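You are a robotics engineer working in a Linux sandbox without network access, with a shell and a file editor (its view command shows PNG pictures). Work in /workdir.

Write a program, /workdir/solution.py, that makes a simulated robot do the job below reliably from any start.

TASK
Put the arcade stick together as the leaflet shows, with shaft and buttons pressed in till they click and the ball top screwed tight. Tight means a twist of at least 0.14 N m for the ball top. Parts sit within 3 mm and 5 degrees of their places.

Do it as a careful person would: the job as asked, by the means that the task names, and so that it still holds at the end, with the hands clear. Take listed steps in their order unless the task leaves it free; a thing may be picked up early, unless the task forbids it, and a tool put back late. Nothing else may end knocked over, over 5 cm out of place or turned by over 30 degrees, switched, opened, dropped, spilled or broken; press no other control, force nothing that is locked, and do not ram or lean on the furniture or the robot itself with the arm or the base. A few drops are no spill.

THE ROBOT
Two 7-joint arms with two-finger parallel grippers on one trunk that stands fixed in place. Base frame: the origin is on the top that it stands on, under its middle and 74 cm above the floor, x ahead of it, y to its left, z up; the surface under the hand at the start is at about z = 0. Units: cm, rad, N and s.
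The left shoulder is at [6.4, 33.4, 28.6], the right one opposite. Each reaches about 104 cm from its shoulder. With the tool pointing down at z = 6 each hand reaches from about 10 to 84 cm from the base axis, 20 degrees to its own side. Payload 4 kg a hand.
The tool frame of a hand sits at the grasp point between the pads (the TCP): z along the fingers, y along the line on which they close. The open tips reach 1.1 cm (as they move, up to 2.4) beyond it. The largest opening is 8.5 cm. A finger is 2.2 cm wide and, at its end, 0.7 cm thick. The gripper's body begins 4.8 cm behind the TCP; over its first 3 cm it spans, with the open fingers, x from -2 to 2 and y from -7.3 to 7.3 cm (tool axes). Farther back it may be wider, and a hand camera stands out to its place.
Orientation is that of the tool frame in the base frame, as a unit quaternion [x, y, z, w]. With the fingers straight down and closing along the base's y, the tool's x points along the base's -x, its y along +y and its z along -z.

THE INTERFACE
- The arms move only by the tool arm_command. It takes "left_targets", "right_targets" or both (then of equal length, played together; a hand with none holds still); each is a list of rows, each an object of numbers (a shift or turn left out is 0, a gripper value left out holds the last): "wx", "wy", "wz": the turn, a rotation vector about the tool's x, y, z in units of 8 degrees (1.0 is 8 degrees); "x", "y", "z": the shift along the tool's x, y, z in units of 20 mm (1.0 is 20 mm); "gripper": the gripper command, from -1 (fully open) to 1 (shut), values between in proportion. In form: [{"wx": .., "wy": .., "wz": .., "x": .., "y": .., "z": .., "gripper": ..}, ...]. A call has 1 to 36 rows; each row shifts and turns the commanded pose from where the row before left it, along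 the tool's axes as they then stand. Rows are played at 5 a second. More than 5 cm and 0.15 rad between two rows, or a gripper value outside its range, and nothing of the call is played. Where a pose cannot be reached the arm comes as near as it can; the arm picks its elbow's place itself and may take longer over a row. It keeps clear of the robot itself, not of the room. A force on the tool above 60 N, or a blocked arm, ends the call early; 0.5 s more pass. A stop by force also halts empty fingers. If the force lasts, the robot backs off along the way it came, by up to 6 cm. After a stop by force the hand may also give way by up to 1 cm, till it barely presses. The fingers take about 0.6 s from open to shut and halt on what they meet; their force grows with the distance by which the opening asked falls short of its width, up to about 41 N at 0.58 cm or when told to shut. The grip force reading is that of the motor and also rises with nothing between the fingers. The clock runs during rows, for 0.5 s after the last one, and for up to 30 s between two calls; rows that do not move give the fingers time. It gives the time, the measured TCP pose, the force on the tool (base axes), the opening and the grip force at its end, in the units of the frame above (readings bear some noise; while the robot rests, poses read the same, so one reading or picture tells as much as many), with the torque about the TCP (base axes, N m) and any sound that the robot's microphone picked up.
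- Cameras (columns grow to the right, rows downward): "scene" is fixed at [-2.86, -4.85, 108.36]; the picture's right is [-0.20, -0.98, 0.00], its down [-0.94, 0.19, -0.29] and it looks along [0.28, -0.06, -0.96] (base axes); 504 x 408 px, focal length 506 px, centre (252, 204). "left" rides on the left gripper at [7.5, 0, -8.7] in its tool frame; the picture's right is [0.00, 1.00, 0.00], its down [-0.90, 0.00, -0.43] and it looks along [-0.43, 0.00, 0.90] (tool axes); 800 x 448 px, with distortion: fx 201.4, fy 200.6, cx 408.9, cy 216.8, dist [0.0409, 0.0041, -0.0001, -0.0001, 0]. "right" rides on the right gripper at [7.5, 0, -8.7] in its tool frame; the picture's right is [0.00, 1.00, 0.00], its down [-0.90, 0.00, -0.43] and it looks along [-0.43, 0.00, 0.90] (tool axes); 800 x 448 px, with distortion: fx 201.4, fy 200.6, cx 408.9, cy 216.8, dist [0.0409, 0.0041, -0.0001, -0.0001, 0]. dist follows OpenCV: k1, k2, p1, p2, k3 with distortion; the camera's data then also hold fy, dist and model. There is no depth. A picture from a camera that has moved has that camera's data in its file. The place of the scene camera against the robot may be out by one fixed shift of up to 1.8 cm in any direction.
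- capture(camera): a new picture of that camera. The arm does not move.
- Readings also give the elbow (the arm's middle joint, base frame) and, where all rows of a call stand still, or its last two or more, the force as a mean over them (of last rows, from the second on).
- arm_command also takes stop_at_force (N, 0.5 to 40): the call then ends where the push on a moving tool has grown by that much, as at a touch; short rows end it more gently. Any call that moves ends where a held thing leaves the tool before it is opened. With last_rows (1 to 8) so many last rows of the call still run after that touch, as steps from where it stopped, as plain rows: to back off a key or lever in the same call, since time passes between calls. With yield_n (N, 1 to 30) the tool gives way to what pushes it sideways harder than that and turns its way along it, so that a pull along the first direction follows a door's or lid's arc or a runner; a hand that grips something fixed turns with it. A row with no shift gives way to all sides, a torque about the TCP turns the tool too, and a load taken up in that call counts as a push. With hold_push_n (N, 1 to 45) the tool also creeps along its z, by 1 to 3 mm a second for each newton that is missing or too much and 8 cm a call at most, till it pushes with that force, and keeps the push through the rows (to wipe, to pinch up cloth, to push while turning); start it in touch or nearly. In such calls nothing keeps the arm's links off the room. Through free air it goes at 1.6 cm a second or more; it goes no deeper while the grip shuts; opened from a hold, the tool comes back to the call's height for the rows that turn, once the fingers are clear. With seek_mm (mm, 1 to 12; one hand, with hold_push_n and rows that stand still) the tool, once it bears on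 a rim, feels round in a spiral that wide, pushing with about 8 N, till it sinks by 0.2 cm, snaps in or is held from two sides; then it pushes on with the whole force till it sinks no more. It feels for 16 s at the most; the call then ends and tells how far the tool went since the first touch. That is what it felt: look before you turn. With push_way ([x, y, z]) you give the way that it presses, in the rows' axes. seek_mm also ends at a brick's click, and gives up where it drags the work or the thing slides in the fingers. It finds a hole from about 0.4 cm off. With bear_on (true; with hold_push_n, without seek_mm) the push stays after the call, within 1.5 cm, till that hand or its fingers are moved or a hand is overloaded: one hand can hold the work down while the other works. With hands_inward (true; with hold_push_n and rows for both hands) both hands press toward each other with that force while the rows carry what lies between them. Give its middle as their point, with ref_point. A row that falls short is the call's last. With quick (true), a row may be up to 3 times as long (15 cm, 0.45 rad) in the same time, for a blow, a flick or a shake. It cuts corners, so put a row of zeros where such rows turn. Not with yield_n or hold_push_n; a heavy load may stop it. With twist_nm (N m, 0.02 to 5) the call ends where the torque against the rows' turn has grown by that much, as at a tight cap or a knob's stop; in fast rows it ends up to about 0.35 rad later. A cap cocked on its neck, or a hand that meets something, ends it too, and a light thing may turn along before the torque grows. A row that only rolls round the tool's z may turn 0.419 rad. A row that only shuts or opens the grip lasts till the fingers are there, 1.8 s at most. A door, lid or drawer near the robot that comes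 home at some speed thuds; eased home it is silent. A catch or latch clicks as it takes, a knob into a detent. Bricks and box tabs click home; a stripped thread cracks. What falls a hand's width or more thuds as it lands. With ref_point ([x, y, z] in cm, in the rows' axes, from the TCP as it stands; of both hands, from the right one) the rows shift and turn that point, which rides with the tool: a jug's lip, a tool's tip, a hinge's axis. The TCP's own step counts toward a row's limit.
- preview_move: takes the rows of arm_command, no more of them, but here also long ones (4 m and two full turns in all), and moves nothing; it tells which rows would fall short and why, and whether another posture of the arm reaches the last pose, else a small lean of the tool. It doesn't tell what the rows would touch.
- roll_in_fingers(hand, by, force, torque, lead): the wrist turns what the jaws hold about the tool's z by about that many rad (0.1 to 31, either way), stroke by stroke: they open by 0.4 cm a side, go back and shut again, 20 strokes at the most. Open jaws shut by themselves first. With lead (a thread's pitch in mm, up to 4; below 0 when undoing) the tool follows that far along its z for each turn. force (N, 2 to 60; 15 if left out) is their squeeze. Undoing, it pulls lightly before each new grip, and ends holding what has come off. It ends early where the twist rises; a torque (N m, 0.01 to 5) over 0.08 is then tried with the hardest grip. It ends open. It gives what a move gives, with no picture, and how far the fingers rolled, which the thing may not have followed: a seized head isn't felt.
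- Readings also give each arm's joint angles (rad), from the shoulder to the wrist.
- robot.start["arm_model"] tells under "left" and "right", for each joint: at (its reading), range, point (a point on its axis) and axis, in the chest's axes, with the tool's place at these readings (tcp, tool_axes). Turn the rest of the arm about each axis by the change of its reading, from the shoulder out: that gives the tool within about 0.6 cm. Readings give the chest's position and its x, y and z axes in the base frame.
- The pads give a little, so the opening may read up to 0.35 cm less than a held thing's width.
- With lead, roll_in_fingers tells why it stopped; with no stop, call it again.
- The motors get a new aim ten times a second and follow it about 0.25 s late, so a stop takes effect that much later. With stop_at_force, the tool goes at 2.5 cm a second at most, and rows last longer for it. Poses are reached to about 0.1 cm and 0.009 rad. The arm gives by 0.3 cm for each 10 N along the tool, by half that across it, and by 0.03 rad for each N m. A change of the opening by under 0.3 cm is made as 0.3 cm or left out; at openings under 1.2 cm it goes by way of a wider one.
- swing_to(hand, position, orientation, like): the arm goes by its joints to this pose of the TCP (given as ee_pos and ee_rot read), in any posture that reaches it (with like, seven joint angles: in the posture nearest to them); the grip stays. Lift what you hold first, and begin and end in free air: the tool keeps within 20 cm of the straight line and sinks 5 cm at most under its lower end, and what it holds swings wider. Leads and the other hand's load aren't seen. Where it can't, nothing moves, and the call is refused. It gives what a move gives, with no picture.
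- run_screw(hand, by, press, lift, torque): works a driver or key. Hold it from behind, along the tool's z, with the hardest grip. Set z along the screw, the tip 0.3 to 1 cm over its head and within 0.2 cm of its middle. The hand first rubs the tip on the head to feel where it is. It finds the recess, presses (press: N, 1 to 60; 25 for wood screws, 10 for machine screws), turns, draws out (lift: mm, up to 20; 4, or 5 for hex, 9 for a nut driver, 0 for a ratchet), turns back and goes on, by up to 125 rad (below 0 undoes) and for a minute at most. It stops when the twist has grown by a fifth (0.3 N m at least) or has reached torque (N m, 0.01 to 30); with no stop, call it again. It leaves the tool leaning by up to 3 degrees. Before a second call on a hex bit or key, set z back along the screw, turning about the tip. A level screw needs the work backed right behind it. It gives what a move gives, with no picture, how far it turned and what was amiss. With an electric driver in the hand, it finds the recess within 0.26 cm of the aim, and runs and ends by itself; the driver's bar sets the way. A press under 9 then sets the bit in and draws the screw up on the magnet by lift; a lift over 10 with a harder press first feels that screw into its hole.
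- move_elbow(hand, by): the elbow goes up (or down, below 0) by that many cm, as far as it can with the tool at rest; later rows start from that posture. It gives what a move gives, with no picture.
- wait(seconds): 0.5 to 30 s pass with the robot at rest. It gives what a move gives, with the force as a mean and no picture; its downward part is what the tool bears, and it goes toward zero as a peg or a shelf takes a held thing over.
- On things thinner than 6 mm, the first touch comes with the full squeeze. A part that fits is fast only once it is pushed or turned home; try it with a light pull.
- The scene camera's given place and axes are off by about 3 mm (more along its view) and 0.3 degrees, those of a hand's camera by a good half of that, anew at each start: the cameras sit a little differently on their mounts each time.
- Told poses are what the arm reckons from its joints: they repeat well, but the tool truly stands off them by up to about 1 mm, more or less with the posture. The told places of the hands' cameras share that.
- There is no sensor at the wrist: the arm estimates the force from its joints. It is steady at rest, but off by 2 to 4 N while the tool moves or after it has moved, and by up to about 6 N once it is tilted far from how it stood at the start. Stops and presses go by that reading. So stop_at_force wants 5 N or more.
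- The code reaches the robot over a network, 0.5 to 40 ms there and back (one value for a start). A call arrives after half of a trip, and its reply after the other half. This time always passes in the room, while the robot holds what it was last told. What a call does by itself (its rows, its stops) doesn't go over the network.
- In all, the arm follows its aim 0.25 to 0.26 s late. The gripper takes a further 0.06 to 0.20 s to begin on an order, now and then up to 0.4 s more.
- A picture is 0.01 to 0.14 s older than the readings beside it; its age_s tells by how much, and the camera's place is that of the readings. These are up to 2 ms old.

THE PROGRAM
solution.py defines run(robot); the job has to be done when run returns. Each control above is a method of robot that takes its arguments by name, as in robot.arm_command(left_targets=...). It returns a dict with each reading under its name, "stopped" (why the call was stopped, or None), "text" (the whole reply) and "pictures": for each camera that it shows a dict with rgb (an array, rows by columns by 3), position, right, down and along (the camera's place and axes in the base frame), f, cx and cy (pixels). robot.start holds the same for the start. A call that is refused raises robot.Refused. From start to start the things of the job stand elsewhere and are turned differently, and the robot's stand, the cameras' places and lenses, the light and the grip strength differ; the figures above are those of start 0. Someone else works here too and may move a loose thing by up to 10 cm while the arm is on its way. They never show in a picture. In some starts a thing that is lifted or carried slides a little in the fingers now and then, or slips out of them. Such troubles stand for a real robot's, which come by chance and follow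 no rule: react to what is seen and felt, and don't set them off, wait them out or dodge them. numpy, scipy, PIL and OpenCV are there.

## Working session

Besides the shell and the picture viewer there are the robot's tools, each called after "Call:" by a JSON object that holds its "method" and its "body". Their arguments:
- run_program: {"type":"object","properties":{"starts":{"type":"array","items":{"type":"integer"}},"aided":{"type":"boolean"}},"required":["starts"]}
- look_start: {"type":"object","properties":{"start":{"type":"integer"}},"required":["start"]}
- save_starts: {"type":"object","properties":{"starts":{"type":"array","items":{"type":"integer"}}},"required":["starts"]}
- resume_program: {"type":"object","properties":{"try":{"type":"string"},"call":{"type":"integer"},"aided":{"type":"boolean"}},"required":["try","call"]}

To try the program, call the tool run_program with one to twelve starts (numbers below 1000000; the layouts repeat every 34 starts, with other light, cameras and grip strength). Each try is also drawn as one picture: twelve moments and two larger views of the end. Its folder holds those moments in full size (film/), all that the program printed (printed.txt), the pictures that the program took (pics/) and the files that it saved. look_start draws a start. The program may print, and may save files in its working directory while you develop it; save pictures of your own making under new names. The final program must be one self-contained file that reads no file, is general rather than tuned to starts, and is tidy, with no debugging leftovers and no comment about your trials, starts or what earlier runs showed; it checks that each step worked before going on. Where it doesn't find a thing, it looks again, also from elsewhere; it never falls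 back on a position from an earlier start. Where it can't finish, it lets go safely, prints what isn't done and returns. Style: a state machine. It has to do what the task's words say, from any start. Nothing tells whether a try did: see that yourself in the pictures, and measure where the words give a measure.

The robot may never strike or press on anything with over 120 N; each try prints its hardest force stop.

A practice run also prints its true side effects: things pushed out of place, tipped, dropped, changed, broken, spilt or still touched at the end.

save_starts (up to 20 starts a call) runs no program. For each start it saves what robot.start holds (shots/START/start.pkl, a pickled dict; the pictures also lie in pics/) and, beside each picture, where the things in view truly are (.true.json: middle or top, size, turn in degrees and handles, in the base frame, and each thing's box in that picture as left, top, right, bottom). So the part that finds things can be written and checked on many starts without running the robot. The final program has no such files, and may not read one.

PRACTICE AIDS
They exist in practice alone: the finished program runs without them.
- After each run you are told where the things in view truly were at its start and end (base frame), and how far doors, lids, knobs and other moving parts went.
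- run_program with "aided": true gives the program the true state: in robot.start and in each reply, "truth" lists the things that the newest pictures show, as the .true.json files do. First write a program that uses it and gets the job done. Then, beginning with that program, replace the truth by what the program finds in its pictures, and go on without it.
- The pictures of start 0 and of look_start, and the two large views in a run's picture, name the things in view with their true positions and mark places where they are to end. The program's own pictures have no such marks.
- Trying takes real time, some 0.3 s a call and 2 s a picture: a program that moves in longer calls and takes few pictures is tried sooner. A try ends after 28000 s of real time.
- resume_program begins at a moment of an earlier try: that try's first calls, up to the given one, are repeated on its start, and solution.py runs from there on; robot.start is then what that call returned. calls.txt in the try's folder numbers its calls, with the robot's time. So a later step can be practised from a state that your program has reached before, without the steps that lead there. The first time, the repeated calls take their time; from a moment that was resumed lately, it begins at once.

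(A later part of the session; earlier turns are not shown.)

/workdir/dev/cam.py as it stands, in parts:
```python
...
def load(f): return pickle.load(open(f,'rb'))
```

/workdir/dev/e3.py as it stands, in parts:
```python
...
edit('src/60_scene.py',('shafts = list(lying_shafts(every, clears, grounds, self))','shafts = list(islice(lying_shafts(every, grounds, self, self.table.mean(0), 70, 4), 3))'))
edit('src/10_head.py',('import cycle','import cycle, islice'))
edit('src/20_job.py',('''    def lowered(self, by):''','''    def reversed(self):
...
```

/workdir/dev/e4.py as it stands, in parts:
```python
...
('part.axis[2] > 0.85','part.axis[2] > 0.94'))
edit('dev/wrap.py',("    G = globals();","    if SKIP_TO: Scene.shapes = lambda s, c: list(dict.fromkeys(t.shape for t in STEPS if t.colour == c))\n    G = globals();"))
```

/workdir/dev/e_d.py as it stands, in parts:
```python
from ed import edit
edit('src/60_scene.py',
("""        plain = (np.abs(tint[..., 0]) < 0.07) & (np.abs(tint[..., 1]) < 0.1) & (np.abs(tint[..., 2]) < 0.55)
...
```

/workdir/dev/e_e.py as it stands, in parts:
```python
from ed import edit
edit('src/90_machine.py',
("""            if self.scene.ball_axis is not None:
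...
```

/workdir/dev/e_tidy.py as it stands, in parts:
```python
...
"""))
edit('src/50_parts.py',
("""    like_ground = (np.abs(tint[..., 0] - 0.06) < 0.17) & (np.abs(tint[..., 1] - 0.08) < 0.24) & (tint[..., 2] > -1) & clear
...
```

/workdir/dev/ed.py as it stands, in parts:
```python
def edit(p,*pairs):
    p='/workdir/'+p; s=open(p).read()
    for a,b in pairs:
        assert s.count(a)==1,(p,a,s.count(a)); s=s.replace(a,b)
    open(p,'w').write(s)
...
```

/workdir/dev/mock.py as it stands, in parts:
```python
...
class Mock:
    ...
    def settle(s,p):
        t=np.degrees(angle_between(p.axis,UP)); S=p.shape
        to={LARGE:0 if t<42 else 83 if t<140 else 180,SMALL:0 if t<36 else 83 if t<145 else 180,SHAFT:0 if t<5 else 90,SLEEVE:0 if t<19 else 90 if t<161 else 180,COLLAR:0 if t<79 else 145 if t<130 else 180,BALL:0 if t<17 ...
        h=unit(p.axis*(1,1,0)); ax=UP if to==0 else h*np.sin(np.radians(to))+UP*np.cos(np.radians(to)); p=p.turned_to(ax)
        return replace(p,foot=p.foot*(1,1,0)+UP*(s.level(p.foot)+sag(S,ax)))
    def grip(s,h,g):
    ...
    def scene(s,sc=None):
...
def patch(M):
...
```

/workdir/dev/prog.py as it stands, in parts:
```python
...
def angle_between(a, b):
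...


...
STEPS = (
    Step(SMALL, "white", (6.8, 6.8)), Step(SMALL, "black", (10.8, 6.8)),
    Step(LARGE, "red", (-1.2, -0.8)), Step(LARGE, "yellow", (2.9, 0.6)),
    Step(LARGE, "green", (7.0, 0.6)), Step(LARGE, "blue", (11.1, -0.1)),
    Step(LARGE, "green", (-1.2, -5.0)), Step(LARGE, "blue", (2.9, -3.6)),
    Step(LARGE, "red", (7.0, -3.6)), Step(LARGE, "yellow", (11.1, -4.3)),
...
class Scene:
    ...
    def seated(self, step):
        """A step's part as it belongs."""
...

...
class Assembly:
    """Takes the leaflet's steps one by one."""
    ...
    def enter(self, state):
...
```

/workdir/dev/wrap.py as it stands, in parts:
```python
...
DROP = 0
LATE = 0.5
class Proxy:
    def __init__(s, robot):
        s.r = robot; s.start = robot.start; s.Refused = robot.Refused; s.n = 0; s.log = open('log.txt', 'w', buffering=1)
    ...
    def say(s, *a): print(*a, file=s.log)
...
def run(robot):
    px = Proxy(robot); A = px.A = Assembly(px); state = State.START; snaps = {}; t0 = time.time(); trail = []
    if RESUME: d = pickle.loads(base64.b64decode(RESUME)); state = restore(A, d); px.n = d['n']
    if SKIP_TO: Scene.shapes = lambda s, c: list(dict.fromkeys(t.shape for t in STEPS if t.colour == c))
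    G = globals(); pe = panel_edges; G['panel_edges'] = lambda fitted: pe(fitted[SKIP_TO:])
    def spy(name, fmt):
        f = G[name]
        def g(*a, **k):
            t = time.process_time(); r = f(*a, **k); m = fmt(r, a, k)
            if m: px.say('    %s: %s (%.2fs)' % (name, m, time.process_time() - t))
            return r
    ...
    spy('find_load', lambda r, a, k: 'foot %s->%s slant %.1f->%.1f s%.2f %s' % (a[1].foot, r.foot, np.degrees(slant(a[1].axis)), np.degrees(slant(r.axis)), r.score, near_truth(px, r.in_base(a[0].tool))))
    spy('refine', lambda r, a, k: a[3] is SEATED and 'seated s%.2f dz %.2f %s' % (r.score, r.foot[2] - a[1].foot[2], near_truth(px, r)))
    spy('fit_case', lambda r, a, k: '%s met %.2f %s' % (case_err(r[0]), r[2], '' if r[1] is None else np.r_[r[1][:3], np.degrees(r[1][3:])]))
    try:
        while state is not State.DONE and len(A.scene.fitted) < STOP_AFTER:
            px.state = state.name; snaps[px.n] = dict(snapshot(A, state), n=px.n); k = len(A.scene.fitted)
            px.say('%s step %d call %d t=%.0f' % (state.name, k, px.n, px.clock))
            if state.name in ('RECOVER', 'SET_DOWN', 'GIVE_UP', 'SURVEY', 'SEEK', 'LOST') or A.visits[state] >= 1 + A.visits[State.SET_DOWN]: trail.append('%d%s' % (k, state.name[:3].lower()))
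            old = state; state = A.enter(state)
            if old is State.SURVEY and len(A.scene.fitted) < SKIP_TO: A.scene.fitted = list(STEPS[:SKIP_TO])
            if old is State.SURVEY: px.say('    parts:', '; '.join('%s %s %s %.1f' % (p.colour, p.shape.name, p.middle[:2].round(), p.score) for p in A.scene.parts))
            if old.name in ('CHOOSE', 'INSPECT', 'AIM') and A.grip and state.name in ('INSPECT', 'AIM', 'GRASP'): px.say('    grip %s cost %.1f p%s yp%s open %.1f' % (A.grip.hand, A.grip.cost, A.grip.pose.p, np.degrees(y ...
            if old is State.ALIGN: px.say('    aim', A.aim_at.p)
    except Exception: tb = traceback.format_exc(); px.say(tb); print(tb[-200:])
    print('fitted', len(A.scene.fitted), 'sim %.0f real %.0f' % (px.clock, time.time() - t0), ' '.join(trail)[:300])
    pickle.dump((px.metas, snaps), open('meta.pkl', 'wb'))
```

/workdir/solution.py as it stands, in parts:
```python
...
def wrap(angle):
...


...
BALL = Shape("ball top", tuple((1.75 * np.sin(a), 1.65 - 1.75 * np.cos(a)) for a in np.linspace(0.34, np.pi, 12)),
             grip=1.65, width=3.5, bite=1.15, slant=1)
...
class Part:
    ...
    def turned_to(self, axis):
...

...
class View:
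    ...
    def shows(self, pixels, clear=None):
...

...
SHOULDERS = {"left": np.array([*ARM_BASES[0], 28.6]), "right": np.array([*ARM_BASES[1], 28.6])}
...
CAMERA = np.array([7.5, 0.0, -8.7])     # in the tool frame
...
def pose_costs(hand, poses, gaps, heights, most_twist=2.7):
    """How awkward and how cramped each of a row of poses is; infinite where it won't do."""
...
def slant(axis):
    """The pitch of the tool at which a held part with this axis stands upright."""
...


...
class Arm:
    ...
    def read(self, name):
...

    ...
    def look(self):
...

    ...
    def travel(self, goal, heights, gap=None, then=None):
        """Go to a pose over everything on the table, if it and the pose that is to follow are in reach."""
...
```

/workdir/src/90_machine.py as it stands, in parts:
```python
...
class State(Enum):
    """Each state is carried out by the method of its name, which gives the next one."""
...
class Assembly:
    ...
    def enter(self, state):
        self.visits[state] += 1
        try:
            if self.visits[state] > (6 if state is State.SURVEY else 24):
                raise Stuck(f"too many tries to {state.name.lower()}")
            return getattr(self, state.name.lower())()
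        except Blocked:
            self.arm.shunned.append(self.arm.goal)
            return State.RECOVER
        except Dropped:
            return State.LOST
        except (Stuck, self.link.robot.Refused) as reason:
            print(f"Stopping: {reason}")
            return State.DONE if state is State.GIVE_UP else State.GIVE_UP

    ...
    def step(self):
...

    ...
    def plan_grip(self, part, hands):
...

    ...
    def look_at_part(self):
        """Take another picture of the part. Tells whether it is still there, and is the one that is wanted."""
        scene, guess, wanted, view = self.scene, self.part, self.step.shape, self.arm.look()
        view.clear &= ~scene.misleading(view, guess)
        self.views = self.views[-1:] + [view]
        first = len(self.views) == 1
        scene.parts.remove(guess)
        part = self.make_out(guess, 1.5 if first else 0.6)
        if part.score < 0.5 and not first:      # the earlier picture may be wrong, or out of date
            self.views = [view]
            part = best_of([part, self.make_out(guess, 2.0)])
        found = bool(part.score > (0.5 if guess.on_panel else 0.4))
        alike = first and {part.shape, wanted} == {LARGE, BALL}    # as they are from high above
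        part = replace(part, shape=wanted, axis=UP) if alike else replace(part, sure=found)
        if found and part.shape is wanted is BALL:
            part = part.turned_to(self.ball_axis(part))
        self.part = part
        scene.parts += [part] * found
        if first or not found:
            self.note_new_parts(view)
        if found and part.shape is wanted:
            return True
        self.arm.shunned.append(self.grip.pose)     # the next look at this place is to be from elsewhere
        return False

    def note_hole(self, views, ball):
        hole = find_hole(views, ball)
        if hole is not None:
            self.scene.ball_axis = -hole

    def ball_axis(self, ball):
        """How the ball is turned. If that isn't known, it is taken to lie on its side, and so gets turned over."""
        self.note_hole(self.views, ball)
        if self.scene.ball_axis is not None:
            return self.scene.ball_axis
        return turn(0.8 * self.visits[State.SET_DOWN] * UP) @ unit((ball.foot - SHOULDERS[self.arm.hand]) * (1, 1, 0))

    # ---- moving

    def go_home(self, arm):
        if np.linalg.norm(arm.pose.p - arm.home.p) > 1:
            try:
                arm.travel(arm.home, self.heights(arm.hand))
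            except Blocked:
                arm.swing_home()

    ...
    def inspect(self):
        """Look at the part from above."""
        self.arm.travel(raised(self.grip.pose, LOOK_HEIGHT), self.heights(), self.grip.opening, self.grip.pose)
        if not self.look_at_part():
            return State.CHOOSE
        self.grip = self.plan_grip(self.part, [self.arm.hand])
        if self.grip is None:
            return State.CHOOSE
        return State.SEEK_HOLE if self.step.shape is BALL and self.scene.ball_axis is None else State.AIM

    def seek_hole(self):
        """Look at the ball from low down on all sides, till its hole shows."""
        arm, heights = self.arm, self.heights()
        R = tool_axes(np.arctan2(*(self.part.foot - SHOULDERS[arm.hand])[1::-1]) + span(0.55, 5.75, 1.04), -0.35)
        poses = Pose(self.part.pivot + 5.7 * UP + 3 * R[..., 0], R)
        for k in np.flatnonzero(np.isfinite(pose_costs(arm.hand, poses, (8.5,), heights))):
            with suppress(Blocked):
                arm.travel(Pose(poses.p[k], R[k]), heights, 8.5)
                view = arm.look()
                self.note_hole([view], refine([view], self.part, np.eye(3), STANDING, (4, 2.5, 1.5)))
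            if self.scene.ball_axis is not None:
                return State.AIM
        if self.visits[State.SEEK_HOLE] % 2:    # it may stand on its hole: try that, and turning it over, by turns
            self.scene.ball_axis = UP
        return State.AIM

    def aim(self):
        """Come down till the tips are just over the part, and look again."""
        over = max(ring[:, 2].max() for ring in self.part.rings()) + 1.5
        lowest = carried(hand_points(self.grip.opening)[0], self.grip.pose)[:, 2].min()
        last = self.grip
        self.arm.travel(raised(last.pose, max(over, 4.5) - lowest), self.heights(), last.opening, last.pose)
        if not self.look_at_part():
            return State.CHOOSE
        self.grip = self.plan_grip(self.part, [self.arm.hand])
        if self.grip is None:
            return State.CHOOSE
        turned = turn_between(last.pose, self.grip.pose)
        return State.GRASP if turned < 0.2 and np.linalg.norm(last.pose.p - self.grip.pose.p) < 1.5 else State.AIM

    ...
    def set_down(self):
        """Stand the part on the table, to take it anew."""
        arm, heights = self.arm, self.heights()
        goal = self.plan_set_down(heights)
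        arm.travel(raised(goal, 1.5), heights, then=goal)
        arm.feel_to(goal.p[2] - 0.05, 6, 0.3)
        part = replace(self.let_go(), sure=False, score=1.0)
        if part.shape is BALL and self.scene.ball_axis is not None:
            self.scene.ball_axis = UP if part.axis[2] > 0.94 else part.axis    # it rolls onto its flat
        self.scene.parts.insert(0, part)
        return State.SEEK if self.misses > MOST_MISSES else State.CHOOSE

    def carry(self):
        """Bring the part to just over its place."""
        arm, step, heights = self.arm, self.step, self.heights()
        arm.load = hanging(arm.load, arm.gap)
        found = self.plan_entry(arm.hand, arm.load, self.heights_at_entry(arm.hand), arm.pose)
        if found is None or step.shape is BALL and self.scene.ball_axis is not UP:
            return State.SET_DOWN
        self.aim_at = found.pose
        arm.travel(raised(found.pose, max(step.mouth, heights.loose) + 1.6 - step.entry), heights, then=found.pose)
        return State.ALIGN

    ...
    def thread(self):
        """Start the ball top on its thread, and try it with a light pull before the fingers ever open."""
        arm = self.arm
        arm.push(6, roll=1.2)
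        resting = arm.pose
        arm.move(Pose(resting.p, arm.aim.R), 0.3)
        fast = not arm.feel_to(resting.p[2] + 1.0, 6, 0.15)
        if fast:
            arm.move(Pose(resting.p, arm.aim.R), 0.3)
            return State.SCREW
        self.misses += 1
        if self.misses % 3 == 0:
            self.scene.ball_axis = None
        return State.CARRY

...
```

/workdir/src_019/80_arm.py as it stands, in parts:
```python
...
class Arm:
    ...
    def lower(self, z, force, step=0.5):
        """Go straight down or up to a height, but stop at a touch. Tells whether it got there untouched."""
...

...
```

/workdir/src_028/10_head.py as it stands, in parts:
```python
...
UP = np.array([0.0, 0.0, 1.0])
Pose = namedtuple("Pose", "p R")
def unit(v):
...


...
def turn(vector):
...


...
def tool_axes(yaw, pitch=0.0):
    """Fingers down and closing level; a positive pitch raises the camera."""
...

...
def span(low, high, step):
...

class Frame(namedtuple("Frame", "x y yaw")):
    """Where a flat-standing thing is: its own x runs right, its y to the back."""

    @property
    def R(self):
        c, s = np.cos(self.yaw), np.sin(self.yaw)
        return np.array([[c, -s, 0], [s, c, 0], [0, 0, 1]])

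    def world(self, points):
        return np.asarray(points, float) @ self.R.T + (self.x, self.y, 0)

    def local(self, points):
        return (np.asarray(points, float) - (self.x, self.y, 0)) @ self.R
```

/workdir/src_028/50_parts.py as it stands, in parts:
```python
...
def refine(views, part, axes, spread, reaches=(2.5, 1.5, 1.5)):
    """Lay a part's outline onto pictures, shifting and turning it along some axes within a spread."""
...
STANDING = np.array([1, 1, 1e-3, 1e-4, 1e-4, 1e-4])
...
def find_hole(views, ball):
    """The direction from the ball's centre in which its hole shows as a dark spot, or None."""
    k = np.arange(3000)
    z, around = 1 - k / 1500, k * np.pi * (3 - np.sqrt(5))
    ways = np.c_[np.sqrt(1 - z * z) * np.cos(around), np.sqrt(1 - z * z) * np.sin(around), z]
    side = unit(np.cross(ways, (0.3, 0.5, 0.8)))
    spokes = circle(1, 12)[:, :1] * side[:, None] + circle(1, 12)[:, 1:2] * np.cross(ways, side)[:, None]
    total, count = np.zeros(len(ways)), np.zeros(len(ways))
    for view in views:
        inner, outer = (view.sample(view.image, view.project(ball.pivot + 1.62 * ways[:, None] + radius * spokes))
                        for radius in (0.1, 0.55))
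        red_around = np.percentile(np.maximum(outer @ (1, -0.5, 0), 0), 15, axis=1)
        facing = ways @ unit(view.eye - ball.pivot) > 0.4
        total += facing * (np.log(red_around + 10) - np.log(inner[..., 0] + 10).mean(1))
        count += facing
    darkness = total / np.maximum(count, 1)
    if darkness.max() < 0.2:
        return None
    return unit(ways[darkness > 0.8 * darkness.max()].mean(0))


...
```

```bash
cd /workdir && cat dev/mock.py; cat build.py; sed -n '/^class Scene/,/def survey/p' solution.py
```

```text
"""Logic-only mock of the robot: python mock.py [drop probability] starts..."""
from off import *
import prog, random, io, contextlib, traceback
NAMES={'large':LARGE,'small':SMALL,'lever':SHAFT,'shaft':SLEEVE,'dust':COLLAR,'ball':BALL}
class Refused(Exception): pass
class Mock:
    Refused=Refused
    def __init__(s,r,pdrop=0,seed=0):
        s.rng=np.random.default_rng(seed+r); s.pdrop=pdrop; s.t=0; s.drops=[]; T=things(r); s.parts=[]; s.fixed=[]; s.worst=0
        cols={LARGE:list(s.rng.permutation(['red','yellow','green','blue']*2)),SMALL:list(s.rng.permutation(['white','black']))}
        fr=lambda t,d=0:Frame(t['centre'][0],t['centre'][1],np.radians(t['yaw']+d))
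        for t in T:
            k=t['name'].split()[0]
            if k in NAMES:
                S=NAMES[k]; c=cols[S].pop() if S in cols else {SHAFT:'metal',BALL:'red'}.get(S,'black'); a=np.radians(t['tilt']); y=np.radians(t['yaw'])
                ax=np.array([np.sin(a)*np.cos(y),np.sin(a)*np.sin(y),np.cos(a)]) if a>.1 else UP
                s.parts.append(Part(S,c and str(c),np.array(t['centre'])-ax*S.height/2,ax,.8))
            elif 'case' in t['name']: s.case=fr(t)
            elif 'board' in t['name']: s.board=fr(t)
            elif 'leaflet' in t['name']: f=fr(t); s.leaflet=Frame(*f.world((0,-9.87,0))[:2],f.yaw)
        if not hasattr(s,'leaflet') and hasattr(s,'case'): s.leaflet=Frame(*s.case.world((0,19,0))[:2],s.case.yaw)
        s.complete=len(s.parts)==14 and hasattr(s,'case') and hasattr(s,'board')
        s.pose={'left':Pose(np.array([45.,10,30]),tool_axes(0.)),'right':Pose(np.array([44.,-45,30]),tool_axes(0.))}; s.gap={'left':8.5,'right':8.5}; s.held={'left':None,'right':None}
        s.start=s.reply()
    def reply(s,**k):
        d=dict(stopped=None,text='',clock=s.t)
        for h,p in s.pose.items(): d.update({h+'_ee_pos':p.p.tolist(),h+'_ee_rot':Rotation.from_matrix(p.R).as_quat().tolist(),h+'_finger_gap':s.gap[h],h+'_contact_force':[0,0,0],h+'_joint angles':[0]*7})
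        d.update(k); return d
    def level(s,p): return PANEL if np.all(np.abs(s.case.local(p)[:2])<(15,10)) else 1. if np.all(np.abs(s.board.local(p)[:2])<BOARD[:2]) else 0.
    def settle(s,p):
        t=np.degrees(angle_between(p.axis,UP)); S=p.shape
        to={LARGE:0 if t<42 else 83 if t<140 else 180,SMALL:0 if t<36 else 83 if t<145 else 180,SHAFT:0 if t<5 else 90,SLEEVE:0 if t<19 else 90 if t<161 else 180,COLLAR:0 if t<79 else 145 if t<130 else 180,BALL:0 if t<17 else t}[S]
        h=unit(p.axis*(1,1,0)); ax=UP if to==0 else h*np.sin(np.radians(to))+UP*np.cos(np.radians(to)); p=p.turned_to(ax)
        return replace(p,foot=p.foot*(1,1,0)+UP*(s.level(p.foot)+sag(S,ax)))
    def grip(s,h,g):
        P=s.pose[h]
        if s.held[h] is not None:
            if g>s.gap[h]+.2:
                p=s.held[h].in_base(P); s.held[h]=None; st=STEPS[len(s.fixed)]; seat=s.case.world((*st.place,st.foot))
                if np.linalg.norm((p.foot-seat)[:2])<.3 and p.axis[2]>.99: assert p.shape is st.shape and st.colour in (None,p.colour); s.fixed.append(p)
                else: s.parts.append(s.settle(p))
            else: return
        elif g<s.gap[h]:
            for p in s.parts:
                q=p.in_tool(P); w=[p.shape.width]+([2*p.shape.radius] if p.shape is COLLAR and p.axis[2]<0 else [])
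                if any(abs(x[0])<1.3 and abs(x[1])<1 and -1<x[2]<3.2 for x in (q.pivot,q.middle,2*q.middle-q.pivot)) and g<w[-1]<s.gap[h]: s.parts.remove(p); s.held[h]=q; s.gap[h]=w[-1]-.05; return
        s.gap[h]=g
    def arm_command(s,left_targets=(),right_targets=(),stop_at_force=None,hold_push_n=None,**k):
        assert 0<max(len(left_targets),len(right_targets))<=36; s.t+=.5+.2*max(len(left_targets),len(right_targets))
        for h,rows in (('left',left_targets),('right',right_targets)):
            if stop_at_force==6 and rows and rows[0]['z']<0 and s.held[h] is not None and s.held[h].in_base(s.pose[h]).axis[2]>.99: return s.reply(stopped='force')
            for r in rows:
                d=np.array([r.get(k,0) for k in ROW_KEYS]); P=s.pose[h]; assert all(type(v) is float for v in r.values()),r
                assert np.linalg.norm(d[:3])*2<=5 and np.linalg.norm(d[3:])*np.radians(8)<=.15,d
                s.pose[h]=Pose(P.p+P.R@d[:3]*2,P.R@turn(d[3:]*np.radians(8))); s.worst=max(s.worst,strain(h,s.pose[h],3.1))
                if 'gripper' in r: s.grip(h,(1-r['gripper'])*4.25)
                if s.held[h] is not None and s.pose[h].p[2]>8 and len(rows)>6 and not stop_at_force and s.rng.random()<s.pdrop/15:
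                    p=s.held[h].in_base(s.pose[h]); s.held[h]=None; s.gap[h]=0
                    for _ in range(99):
                        q=s.settle(replace(p,foot=p.foot+s.rng.normal(0,3,3),axis=unit(s.rng.normal(0,1,3)+.5*UP))); sc=s.scene(); 
                        H=Heights(sc,Pose(np.array([47.,-99,99]),tool_axes(0.)))
                        if H.room(np.concatenate(q.rings())[None],0.2)[0]>-.25: break
                    s.parts.append(q); s.drops.append('%s@%.0f/%.0f'%(q.shape.name.split()[0],np.degrees(angle_between(q.axis,UP)),s.level(q.foot))); return s.reply(stopped='left')
        return s.reply(heard='snap' if hold_push_n else None)
    def swing_to(s,hand,position,orientation,like): s.t+=4; s.pose[hand]=Pose(np.array(position),Rotation.from_quat(orientation).as_matrix()); return s.reply()
    def preview_move(s,**k): return dict(text='')
    def wait(s,seconds): return s.reply()
    def move_elbow(s,hand,by): return s.reply()
    def roll_in_fingers(s,hand,**k):
        p=s.held[hand]
        if p is not None and p.in_base(s.pose[hand]).axis[2]<.995: s.pose[hand]=s.pose[hand]; return s.reply()
        if p is not None: s.grip(hand,4.3); s.pose[hand]=raised(s.pose[hand],-.6)
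        return s.reply(stopped='the twist at the wrist rose to the torque asked for')
    def capture(s,camera):
        P=s.pose[camera]; s.cam=camera; R=P.R@np.array([[0,1,0],[-.9,0,-.43],[-.43,0,.9]]).T
        return s.reply(pictures={camera:dict(rgb=np.zeros((56,100,3),np.uint8),f=25,cx=50,cy=28,position=P.p+P.R@(7.5,0,-8.7),right=R[:,0],down=R[:,1],along=R[:,2])})
    def scene(s,sc=None):
        sc=sc or Scene(); sc.case,sc.board,sc.leaflet=s.case,s.board,s.leaflet; sc.table=np.array([[-15,-70],[75,-70],[75,70],[-15,70]],np.float32)
        sc.parts=[replace(p,sure=False) if p.shape is SHAFT else Part(p.shape,p.colour,p.middle*(1,1,0)+UP*s.level(p.foot),UP,.8) for p in s.parts if p.middle[2]<5]; return sc
def patch(M):
    def identify(views,near,colour,shapes,levels,reach=1.2,thorough=True,**k):
        c=[p for p in M.parts if p.colour==colour and np.linalg.norm((p.middle-near)[:2])<reach+.8]
        if not c: return Part((shapes or [SHAFT])[0],colour,near*(1,1,0),UP,.1)
        M.last=c[0]; return replace(c[0].turned_to(UP) if c[0].shape is BALL else c[0],score=.8)
    def find_hole(views,ball):
        return -M.last.axis if any(-M.last.axis@unit(v.eye-ball.pivot)>.5 for v in views) else None
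    def find_load(view,load,*a):
        p=M.held[M.cam]; return replace(p.turned_to(load.axis) if p.shape is BALL else p,score=.8)
    prog.identify=identify; prog.find_shaft=lambda views,near,reach:identify(views,near,'metal',[],[],reach); prog.find_hole=find_hole; prog.find_load=find_load
    prog.fit_case=lambda views,case,fitted,reaches,mount=None,blinds=():(M.case,mount,.9)
    prog.refine=lambda views,part,*a:replace(part,score=.8*any(p.shape is part.shape and np.linalg.norm((p.foot-part.foot)[:2])<.5 for p in M.fixed))
    prog.find_case=lambda *a:M.case; prog.strays_in_view=lambda view,sc,step:[Spot(p.colour,p.middle,5,3,1.) for p in M.parts if p.middle[2]>5]
    prog.parts_in_view=lambda *a,**k:[]
    prog.Scene.survey=lambda sc,views,*a:(M.scene(sc),[np.zeros(3)]*2)[1]
    for f in EXTRA: f(M)
EXTRA=[]
try: exec(open('/workdir/dev/mock_extra.py').read())
except FileNotFoundError: pass
def one(r,pdrop=0,seed=0,verbose=False):
    M=Mock(r,pdrop,seed)
    if not M.complete: return print(r,'incomplete truth')
    patch(M); A=Assembly(M); st=State.START; trail=[]; t0=time.time(); out=io.StringIO()
    try:
        with contextlib.redirect_stdout(out):
            while st is not State.DONE:
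                if verbose or st.name in ('RECOVER','SET_DOWN','GIVE_UP','SURVEY','SEEK'): trail.append('%d%s'%(len(A.scene.fitted),st.name[:3].lower()))
                st=A.enter(st)
    except Exception: print(traceback.format_exc()[-600:])
    print(r,'OK ' if len(M.fixed)==14 else 'BAD',len(M.fixed),'t%.0f strain %.2f cpu %.0f'%(M.t,M.worst,time.time()-t0),M.drops,' '.join(trail)[:2000 if verbose else 150],out.getvalue()[:70].strip() if len(M.fixed)<14 else '',flush=True)
    return M,A
if __name__=='__main__':
    for r in sys.argv[2:]: one(int(r),float(sys.argv[1]))
import glob,sys
def source(): return ''.join(open(f).read() for f in sorted(glob.glob('/workdir/src/*.py'))).rstrip()+'\n'
if __name__=='__main__':
    s=source(); open('/workdir/dev/prog.py','w').write(s)
    if len(sys.argv)>1:
        extra=''.join('\n\n'+open(f'/workdir/dev/{n}.py').read() for n in sys.argv[1:] if n!='final')
        open('/workdir/solution.py','w').write(s+extra)
class Scene:
    """What is known of the things on the table."""

    def __init__(self):
        self.case = self.leaflet = self.board = None
        self.table = None       # corners of the table top
        self.parts = []         # the loose parts
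        self.fitted = []        # the steps that are done
        self.shaft_taken = False
        self.ball_axis = UP     # where its hole can't be seen, the ball stands on it; None once it has rolled

    def shapes(self, colour):
        """The shapes of this colour that are still to be fitted."""
        return list(dict.fromkeys(step.shape for step in STEPS[len(self.fitted):] if step.colour == colour))

    def leaflet_solid(self):
        return self.leaflet.world(np.r_[leaflet_face(*grid(span(-21.3, 21.3, 3), span(0, 30.8, 3)).T),
                                        block((-21.3, 21.3), (0, 19.8), (0, 0), 3)])

    def blinds(self):
        """The large things that hide the table."""
        bases = [np.concatenate([circle(ARM_BASE_RADIUS, 16) + (*base, z) for z in span(0, 42, 3)])
                 for base in ARM_BASES]
        case = self.case.world(block((-15, 15), (-10, 10), (0, PANEL), 3))
        return [case, self.leaflet_solid(), MAST_FOOT, MAST_BRACKET, MAST_POLE, *bases]

    def inside_table(self, point):
        return cv2.pointPolygonTest(self.table, (float(point[0]), float(point[1])), True)

    def misleading(self, view, part):
        """The pixels that can't show a loose part, or that show edges which might be taken for its own."""
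        def holes(less):
            return [self.case.world(circle(radius - less, 24) + (*step.place, PANEL)) for step, radius in HOLES.items()]

        if part.on_panel:
            return view.mask(holes(0), 1) & ~view.mask(holes(0.25), 0)
        return view.mask([self.case.world(block((-15, 15), (-10, 10), (PANEL, PANEL), 3))] * (not part.in_holder), 1)

    def levels(self, point):
        """The heights of what a part at this point may rest on."""
        local = self.case.local(point)[:2]
        if np.all(np.abs(local) < (15, 10)):
            by_hole = any(np.hypot(*(local - step.place)) < 2.5 for step in HOLES if step not in self.fitted)
            return [PANEL, *SUNK] if by_hole else [PANEL]
        if self.board is None:
            return [0.0]
        beyond = np.max(np.abs(self.board.local(point)[:2]) - BOARD[:2])
        return [BOARD[2]] if beyond < -1.2 else [0.0] if beyond > 1.2 else [0.0, BOARD[2]]

    def is_holder(self, point):
        return self.board is not None and np.hypot(*(self.board.local(point)[:2] - HOLDER[:2])) < 1.6

    def entry(self, step):
        """Where the hand leads the foot of a step's part."""
        return self.case.world((*step.place, step.entry))

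    def seated(self, step):
        """A step's part as it belongs."""
        return Part(step.shape, step.colour, self.case.world((*step.place, step.foot)), UP)

    def free_spots(self, heights):
        """Places on the bare table where a part can be set down, the roomiest kind that there is."""
        spots = np.array([spot for spot in grid(span(10, 60, 2.5), span(-60, 60, 2.5), [0])
                          if self.inside_table(spot) > 12 and self.leaflet.local(spot)[1] < -5])
        for radius in (6, 4.5, 3):
            disc = np.concatenate([circle(r, 16) for r in span(0, radius, 1.5)]) + 0.1 * UP
            free = heights.room(spots[:, None] + disc, 1.0) > 0
            if free.sum() >= 12:
                break
        return spots[free]

    def survey(self, views):
```

```bash
cd /workdir && cp -r src src_033 && cp solution.py dev/solution_033.py && cat dev/ed.py && cd dev && python - <<'E'
import re
def sub(f,a,b):
    p='/workdir/src/'+f; s=open(p).read(); assert s.count(a)==1,(f,a,s.count(a)); open(p,'w').write(s.replace(a,b))
sub('10_head.py','''class Frame(namedtuple''','''def sphere(count):
    """Directions spread evenly all round."""
    z, around = 1 - 2 * np.arange(count) / count, np.arange(count) * np.pi * (3 - np.sqrt(5))
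    return np.c_[np.sqrt(1 - z * z) * np.cos(around), np.sqrt(1 - z * z) * np.sin(around), z]


class Frame(namedtuple''')
sub('50_parts.py','''    k = np.arange(3000)
    z, around = 1 - k / 1500, k * np.pi * (3 - np.sqrt(5))
    ways = np.c_[np.sqrt(1 - z * z) * np.cos(around), np.sqrt(1 - z * z) * np.sin(around), z]
''','''    ways = sphere(3000)
''')
sub('60_scene.py','''class Scene:
''','''class BallHole:
    """The directions from the ball top's centre in which its hole may lie. At first it is taken to be below."""

    def __init__(self):
        self.ways = -UP[None]
        self.seen = False       # since the ball last moved
        self.put_at = None      # where the ball was let go, till it is looked at

    @property
    def known(self):
        return len(self.ways) == 1

    @property
    def below(self):
        """Whether it lies so low that the ball settles onto the flat round it."""
        return self.known and self.ways[0, 2] < -0.94

    @property
    def top(self):
        """The side to be turned up: the one opposite the hole or, till that is found, the one not yet seen."""
        return UP if self.below else -self.ways[0] if self.known else unit(self.ways.mean(0))

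    def forget(self):
        self.ways, self.seen = sphere(600), False

    def put_down(self, turned_by, place):
        self.ways = (-UP[None] if self.below else self.ways) @ turned_by.T
        self.seen, self.put_at = False, place

    def in_sight(self, eye, ball):
        return self.ways @ unit(eye - ball.pivot) > 0.5

    def note(self, views, ball):
        """Follow the ball's roll since it was let go; then find the hole, or rule out the side that shows."""
        if self.put_at is not None:
            roll, self.put_at = np.cross(UP, ball.pivot - self.put_at) / BALL.radius, None
            if np.linalg.norm(roll) > (0.45 if self.below else 2.5):
                self.forget()
            elif not self.below:
                self.ways = self.ways @ turn(roll).T
        found = find_hole(views, ball)
        if found is not None:
            self.ways, self.seen = found[None], True
        elif not self.seen:
            if np.count_nonzero(~self.in_sight(views[-1].eye, ball)) < min(len(self.ways), 5):
                self.forget()
            self.ways = self.ways[~self.in_sight(views[-1].eye, ball)]


class Scene:
''')
sub('60_scene.py','''        self.ball_axis = UP     # where its hole can't be seen, the ball stands on it; None once it has rolled
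''','''        self.hole = BallHole()
''')
f='90_machine.py'
sub(f,'''            part = part.turned_to(self.ball_axis(part))
''','''            scene.hole.note(self.views, part)
            part = part.turned_to(scene.hole.top)
''')
p='/workdir/src/'+f; s=open(p).read()
a=s.index('    def note_hole('); b=s.index('    # ---- moving'); s=s[:a]+s[b:]
a=s.index('    def seek_hole('); b=s.index('    def aim(')
s=s[:a]+'''    def seek_hole(self):
        """Look at the ball from low down, on the sides where its hole may be, till that shows."""
        arm, hole, heights = self.arm, self.scene.hole, self.heights()
        R = tool_axes(np.arctan2(*(self.part.foot - SHOULDERS[arm.hand])[1::-1]) + span(0.55, 5.75, 1.04), -0.35)
        poses = Pose(self.part.pivot + 5.7 * UP + 3 * R[..., 0], R)
        for k in np.flatnonzero(np.isfinite(pose_costs(arm.hand, poses, (8.5,), heights))):
            pose = Pose(poses.p[k], R[k])
            if not hole.seen and hole.in_sight(pose.p + pose.R @ CAMERA, self.part).any():
                with suppress(Blocked):
                    arm.travel(pose, heights, 8.5)
                    view = arm.look()
                    hole.note([view], refine([view], self.part, np.eye(3), STANDING, (4, 2.5, 1.5)))
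        self.scene.parts.remove(self.part)
        self.part = self.part.turned_to(hole.top)
        self.scene.parts.append(self.part)
        self.grip = self.plan_grip(self.part, [arm.hand])
        return State.CHOOSE if self.grip is None else State.AIM

'''+s[b:]
open(p,'w').write(s)
sub(f,'''self.step.shape is BALL and self.scene.ball_axis is None else''','''self.step.shape is BALL and not self.scene.hole.below else''')
sub(f,'''        if part.shape is BALL and self.scene.ball_axis is not None:
            self.scene.ball_axis = UP if part.axis[2] > 0.94 else part.axis    # it rolls onto its flat
''','''        if part.shape is BALL:
            self.scene.hole.put_down(goal.R @ self.grip.pose.R.T, part.pivot)
''')
sub(f,'''self.scene.ball_axis is not UP:''','''not self.scene.hole.below:''')
sub(f,'''            self.scene.ball_axis = None
''','''            self.scene.hole.forget()
''')
sub(f,'''            scene.ball_axis = None
''','''            scene.hole.forget()
''')
sub(f,'''(6 if state is State.SURVEY else 24)''','''(6 if state is State.SURVEY else 36)''')
E
grep -n "ball_axis\|^CAMERA" ../src/*.py; cat mock_extra.py 2>/dev/null
```

```text
def edit(p,*pairs):
    p='/workdir/'+p; s=open(p).read()
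    for a,b in pairs:
        assert s.count(a)==1,(p,a,s.count(a)); s=s.replace(a,b)
    open(p,'w').write(s)
def between(p,a,b,new):
    p='/workdir/'+p; s=open(p).read(); i=s.index(a); j=s.index(b,i+1); open(p,'w').write(s[:i]+new+s[j:])
../src/70_plan.py:8:CAMERA = np.array([7.5, 0.0, -8.7])     # in the tool frame
```

```bash
cd /workdir/dev && python - <<'E'
from ed import *
edit('dev/mock.py',('''        h=unit(p.axis*(1,1,0)); ax=UP''','''        if S is BALL and to:
            F=np.array([0,46,76,106,138,170]); k=int(np.argmin(np.abs(F-t-s.rng.normal(0,3))))
            while 0<k<4 and s.rng.random()<.3: k+=1
            to=F[k]; p=replace(p,foot=p.foot+unit(p.axis*(1,1,0))*np.radians(to-t)*1.75)
        h=unit(p.axis*(1,1,0)); ax=UP'''),
("return replace(c[0].turned_to(UP) if c[0].shape is BALL else c[0],score=.8)","return replace(replace(c[0].turned_to(UP),foot=c[0].pivot-1.65*UP+M.rng.normal(0,.1,3)*(1,1,0)) if c[0].shape is BALL else c[0],score=.8)"))
E
cat > mball.py <<'E'
from mock import *
import mock
def trial(r,seed):
    M=Mock(r,0,seed)
    if not M.complete: return
    patch(M); A=Assembly(M)
    b=[p for p in M.parts if p.shape is BALL][0]
    if r!=13: b=M.settle(b.turned_to(unit(M.rng.normal(0,1,3))))
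    M.parts=[b]; M.fixed=[M.scene().seated(s) for s in STEPS[:13]]; A.scene.fitted=list(STEPS[:13]); A.scene.shaft_taken=True
    t0=np.degrees(angle_between(b.axis,UP)); st=State.START; trail=[]; out=io.StringIO()
    with contextlib.redirect_stdout(out):
        while st is not State.DONE:
            old=st; st=A.enter(st)
            if old is State.SET_DOWN: trail.append('%.0f'%np.degrees(angle_between(M.parts[0].axis,UP)))
            if old is State.THREAD: trail.append('T')
            if old is State.SEEK_HOLE: trail.append('s' if A.scene.hole.seen else '?')
            if old in (State.RECOVER,State.SURVEY,State.SEEK): trail.append(old.name[:3].lower())
    return f'{r} {"OK " if len(M.fixed)==14 else "BAD"} t{M.t:.0f} {t0:.0f}: '+' '.join(trail)+(out.getvalue()[:60] if len(M.fixed)<14 else '')
if __name__=='__main__':
    from multiprocessing import Pool
    jobs=[(13,s) for s in range(8)]+[(r,1) for r in range(34) if r!=13]
    with Pool(4) as P:
        for x in P.starmap(trial,jobs): print(x)
E
nproc; OMP_NUM_THREADS=1 timeout 570 python mball.py
```

```text
2
13 OK  t116 138: sur s 76 s 0 T
13 OK  t149 138: sur s 138 sur s 46 ? 0 T
13 OK  t116 138: sur s 76 s 0 T
13 OK  t104 138: sur s 46 ? 0 T
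13 OK  t116 138: sur s 76 s 0 T
13 OK  t116 138: sur s 76 s 0 T
13 OK  t104 138: sur s 46 ? 0 T
13 OK  t116 138: sur s 76 s 0 T
0 OK  t201 76: sur T T T 76 ? 138 s 46 ? 0 T
1 OK  t181 46: sur T T T 106 s 46 ? 0 T
2 OK  t195 138: sur T T T 138 s 76 ? 46 ? 0 T
3 OK  t288 106: sur T T T 106 s 46 ? 0 T see ? 106 s 0 T
4 OK  t175 138: sur s 138 s 106 s 76 s 0 T
5 OK  t207 46: sur 46 T T T 46 ? 76 s 0 T
6 OK  t198 46: sur T T T 46 ? 138 s 46 ? 0 T
7 OK  t110 138: sur s 76 s 0 T
8 OK  t209 76: sur T T T 76 ? 106 s 46 ? 0 T
9 OK  t182 46: sur T T T 76 ? 76 s 0 T
10 OK  t152 106: sur T T T 106 s 0 T
11 OK  t123 138: sur s 76 s 0 T
12 OK  t210 76: sur T T T 106 s 106 sur s 46 ? 0 T
14 OK  t255 46: sur T T T 46 ? 46 ? 138 s 46 ? 0 T
15 OK  t114 106: sur 138 s 46 ? 0 T
16 OK  t183 138: sur T T T 138 s 46 ? 0 T
17 OK  t231 106: sur T T T 106 ? 106 ? 138 s 76 ? 0 T
18 OK  t158 76: sur T T T 106 s 0 T
19 OK  t169 138: sur T T T 138 s 76 ? 0 T
20 OK  t118 138: sur s 76 s 0 T
21 OK  t169 106: sur T T T 106 s 46 ? 0 T
22 OK  t227 76: sur 76 T T T 76 s 76 s 76 s 46 ? 0 T
23 OK  t207 46: sur T T T 46 ? 76 s 46 ? 0 T
24 OK  t178 106: sur T T T 106 s 76 s 0 T
25 OK  t172 138: sur T T T 138 s 46 ? 0 T
26 OK  t58 0: sur T
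27 OK  t116 138: sur s 46 ? 0 T
28 OK  t151 106: sur T T T 138 s 76 ? 0 T
29 OK  t138 76: sur T T T 76 s 0 T
30 OK  t232 46: sur 46 T T T 76 ? 106 s 46 ? 0 T
31 OK  t246 46: sur T T T 46 ? 138 sur s 46 ? 0 T
32 OK  t162 76: sur T T T 76 s 0 T
33 OK  t160 76: sur T T T 76 s 0 T
```

```bash
cd /workdir/dev && python - <<'E'
from ed import *
edit('dev/wrap.py',('LATE = 0.5\n','LATE = 0.5\nTILT = 0\n'),
('''            old = state; state = A.enter(state)
''','''            old = state; state = A.enter(state)
            if TILT and k == 13:
                if old is State.GRASP and state is State.CARRY and tilts < TILT and A.scene.hole.below and not A.visits[State.SET_DOWN]:
                    tilts += 1; faked = True; A.arm.load = A.arm.load.turned_to(turn((0, -px.rng.uniform(0.55, 1.04), 0)) @ A.arm.load.axis); state = State.SET_DOWN; px.say('  FAKE slant', slant(A.arm.load.axis))
                elif old is State.SET_DOWN and faked: faked = False; A.scene.hole = BallHole(); A.scene.parts[0] = A.scene.parts[0].turned_to(UP); story.append('fake')
                if old in (State.INSPECT, State.SEEK_HOLE):
                    H = A.scene.hole; T = [t['tilt'] for t in px.truth or () if t['name'] == 'ball top']
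                    story.append('%s%s/%s' % ('i' if old is State.INSPECT else 's', T[0] if T else '-', ('%.0f' % np.degrees(np.arccos(-H.ways[0, 2])) + '!' * H.seen) if H.known else '?'))
                if old in (State.THREAD, State.LOST, State.RECOVER, State.SURVEY): story.append(old.name[:1] + old.name[1:3].lower())
                if state is State.SCREW: print('THREADED', ' '.join(story)); story = []; break
'''),
('trail = []\n','trail = []; tilts = 0; faked = False; story = []\n'),
("    print('fitted',","    if story: print('STORY', ' '.join(story))\n    print('fitted',"))
E
cat > balltest.py <<'E'
SKIP_TO = 10
TILT = 1
E
cd .. && python build.py wrap balltest && python -c "import ast;ast.parse(open('solution.py').read())" && python -c "print([ (s,s%34) for s in (149,3413,3447,3481,3515,3549,3400,3401,3404,3407,3417,3422)])"
```

```text
[(149, 13), (3413, 13), (3447, 13), (3481, 13), (3515, 13), (3549, 13), (3400, 0), (3401, 1), (3404, 4), (3407, 7), (3417, 17), (3422, 22)]
```

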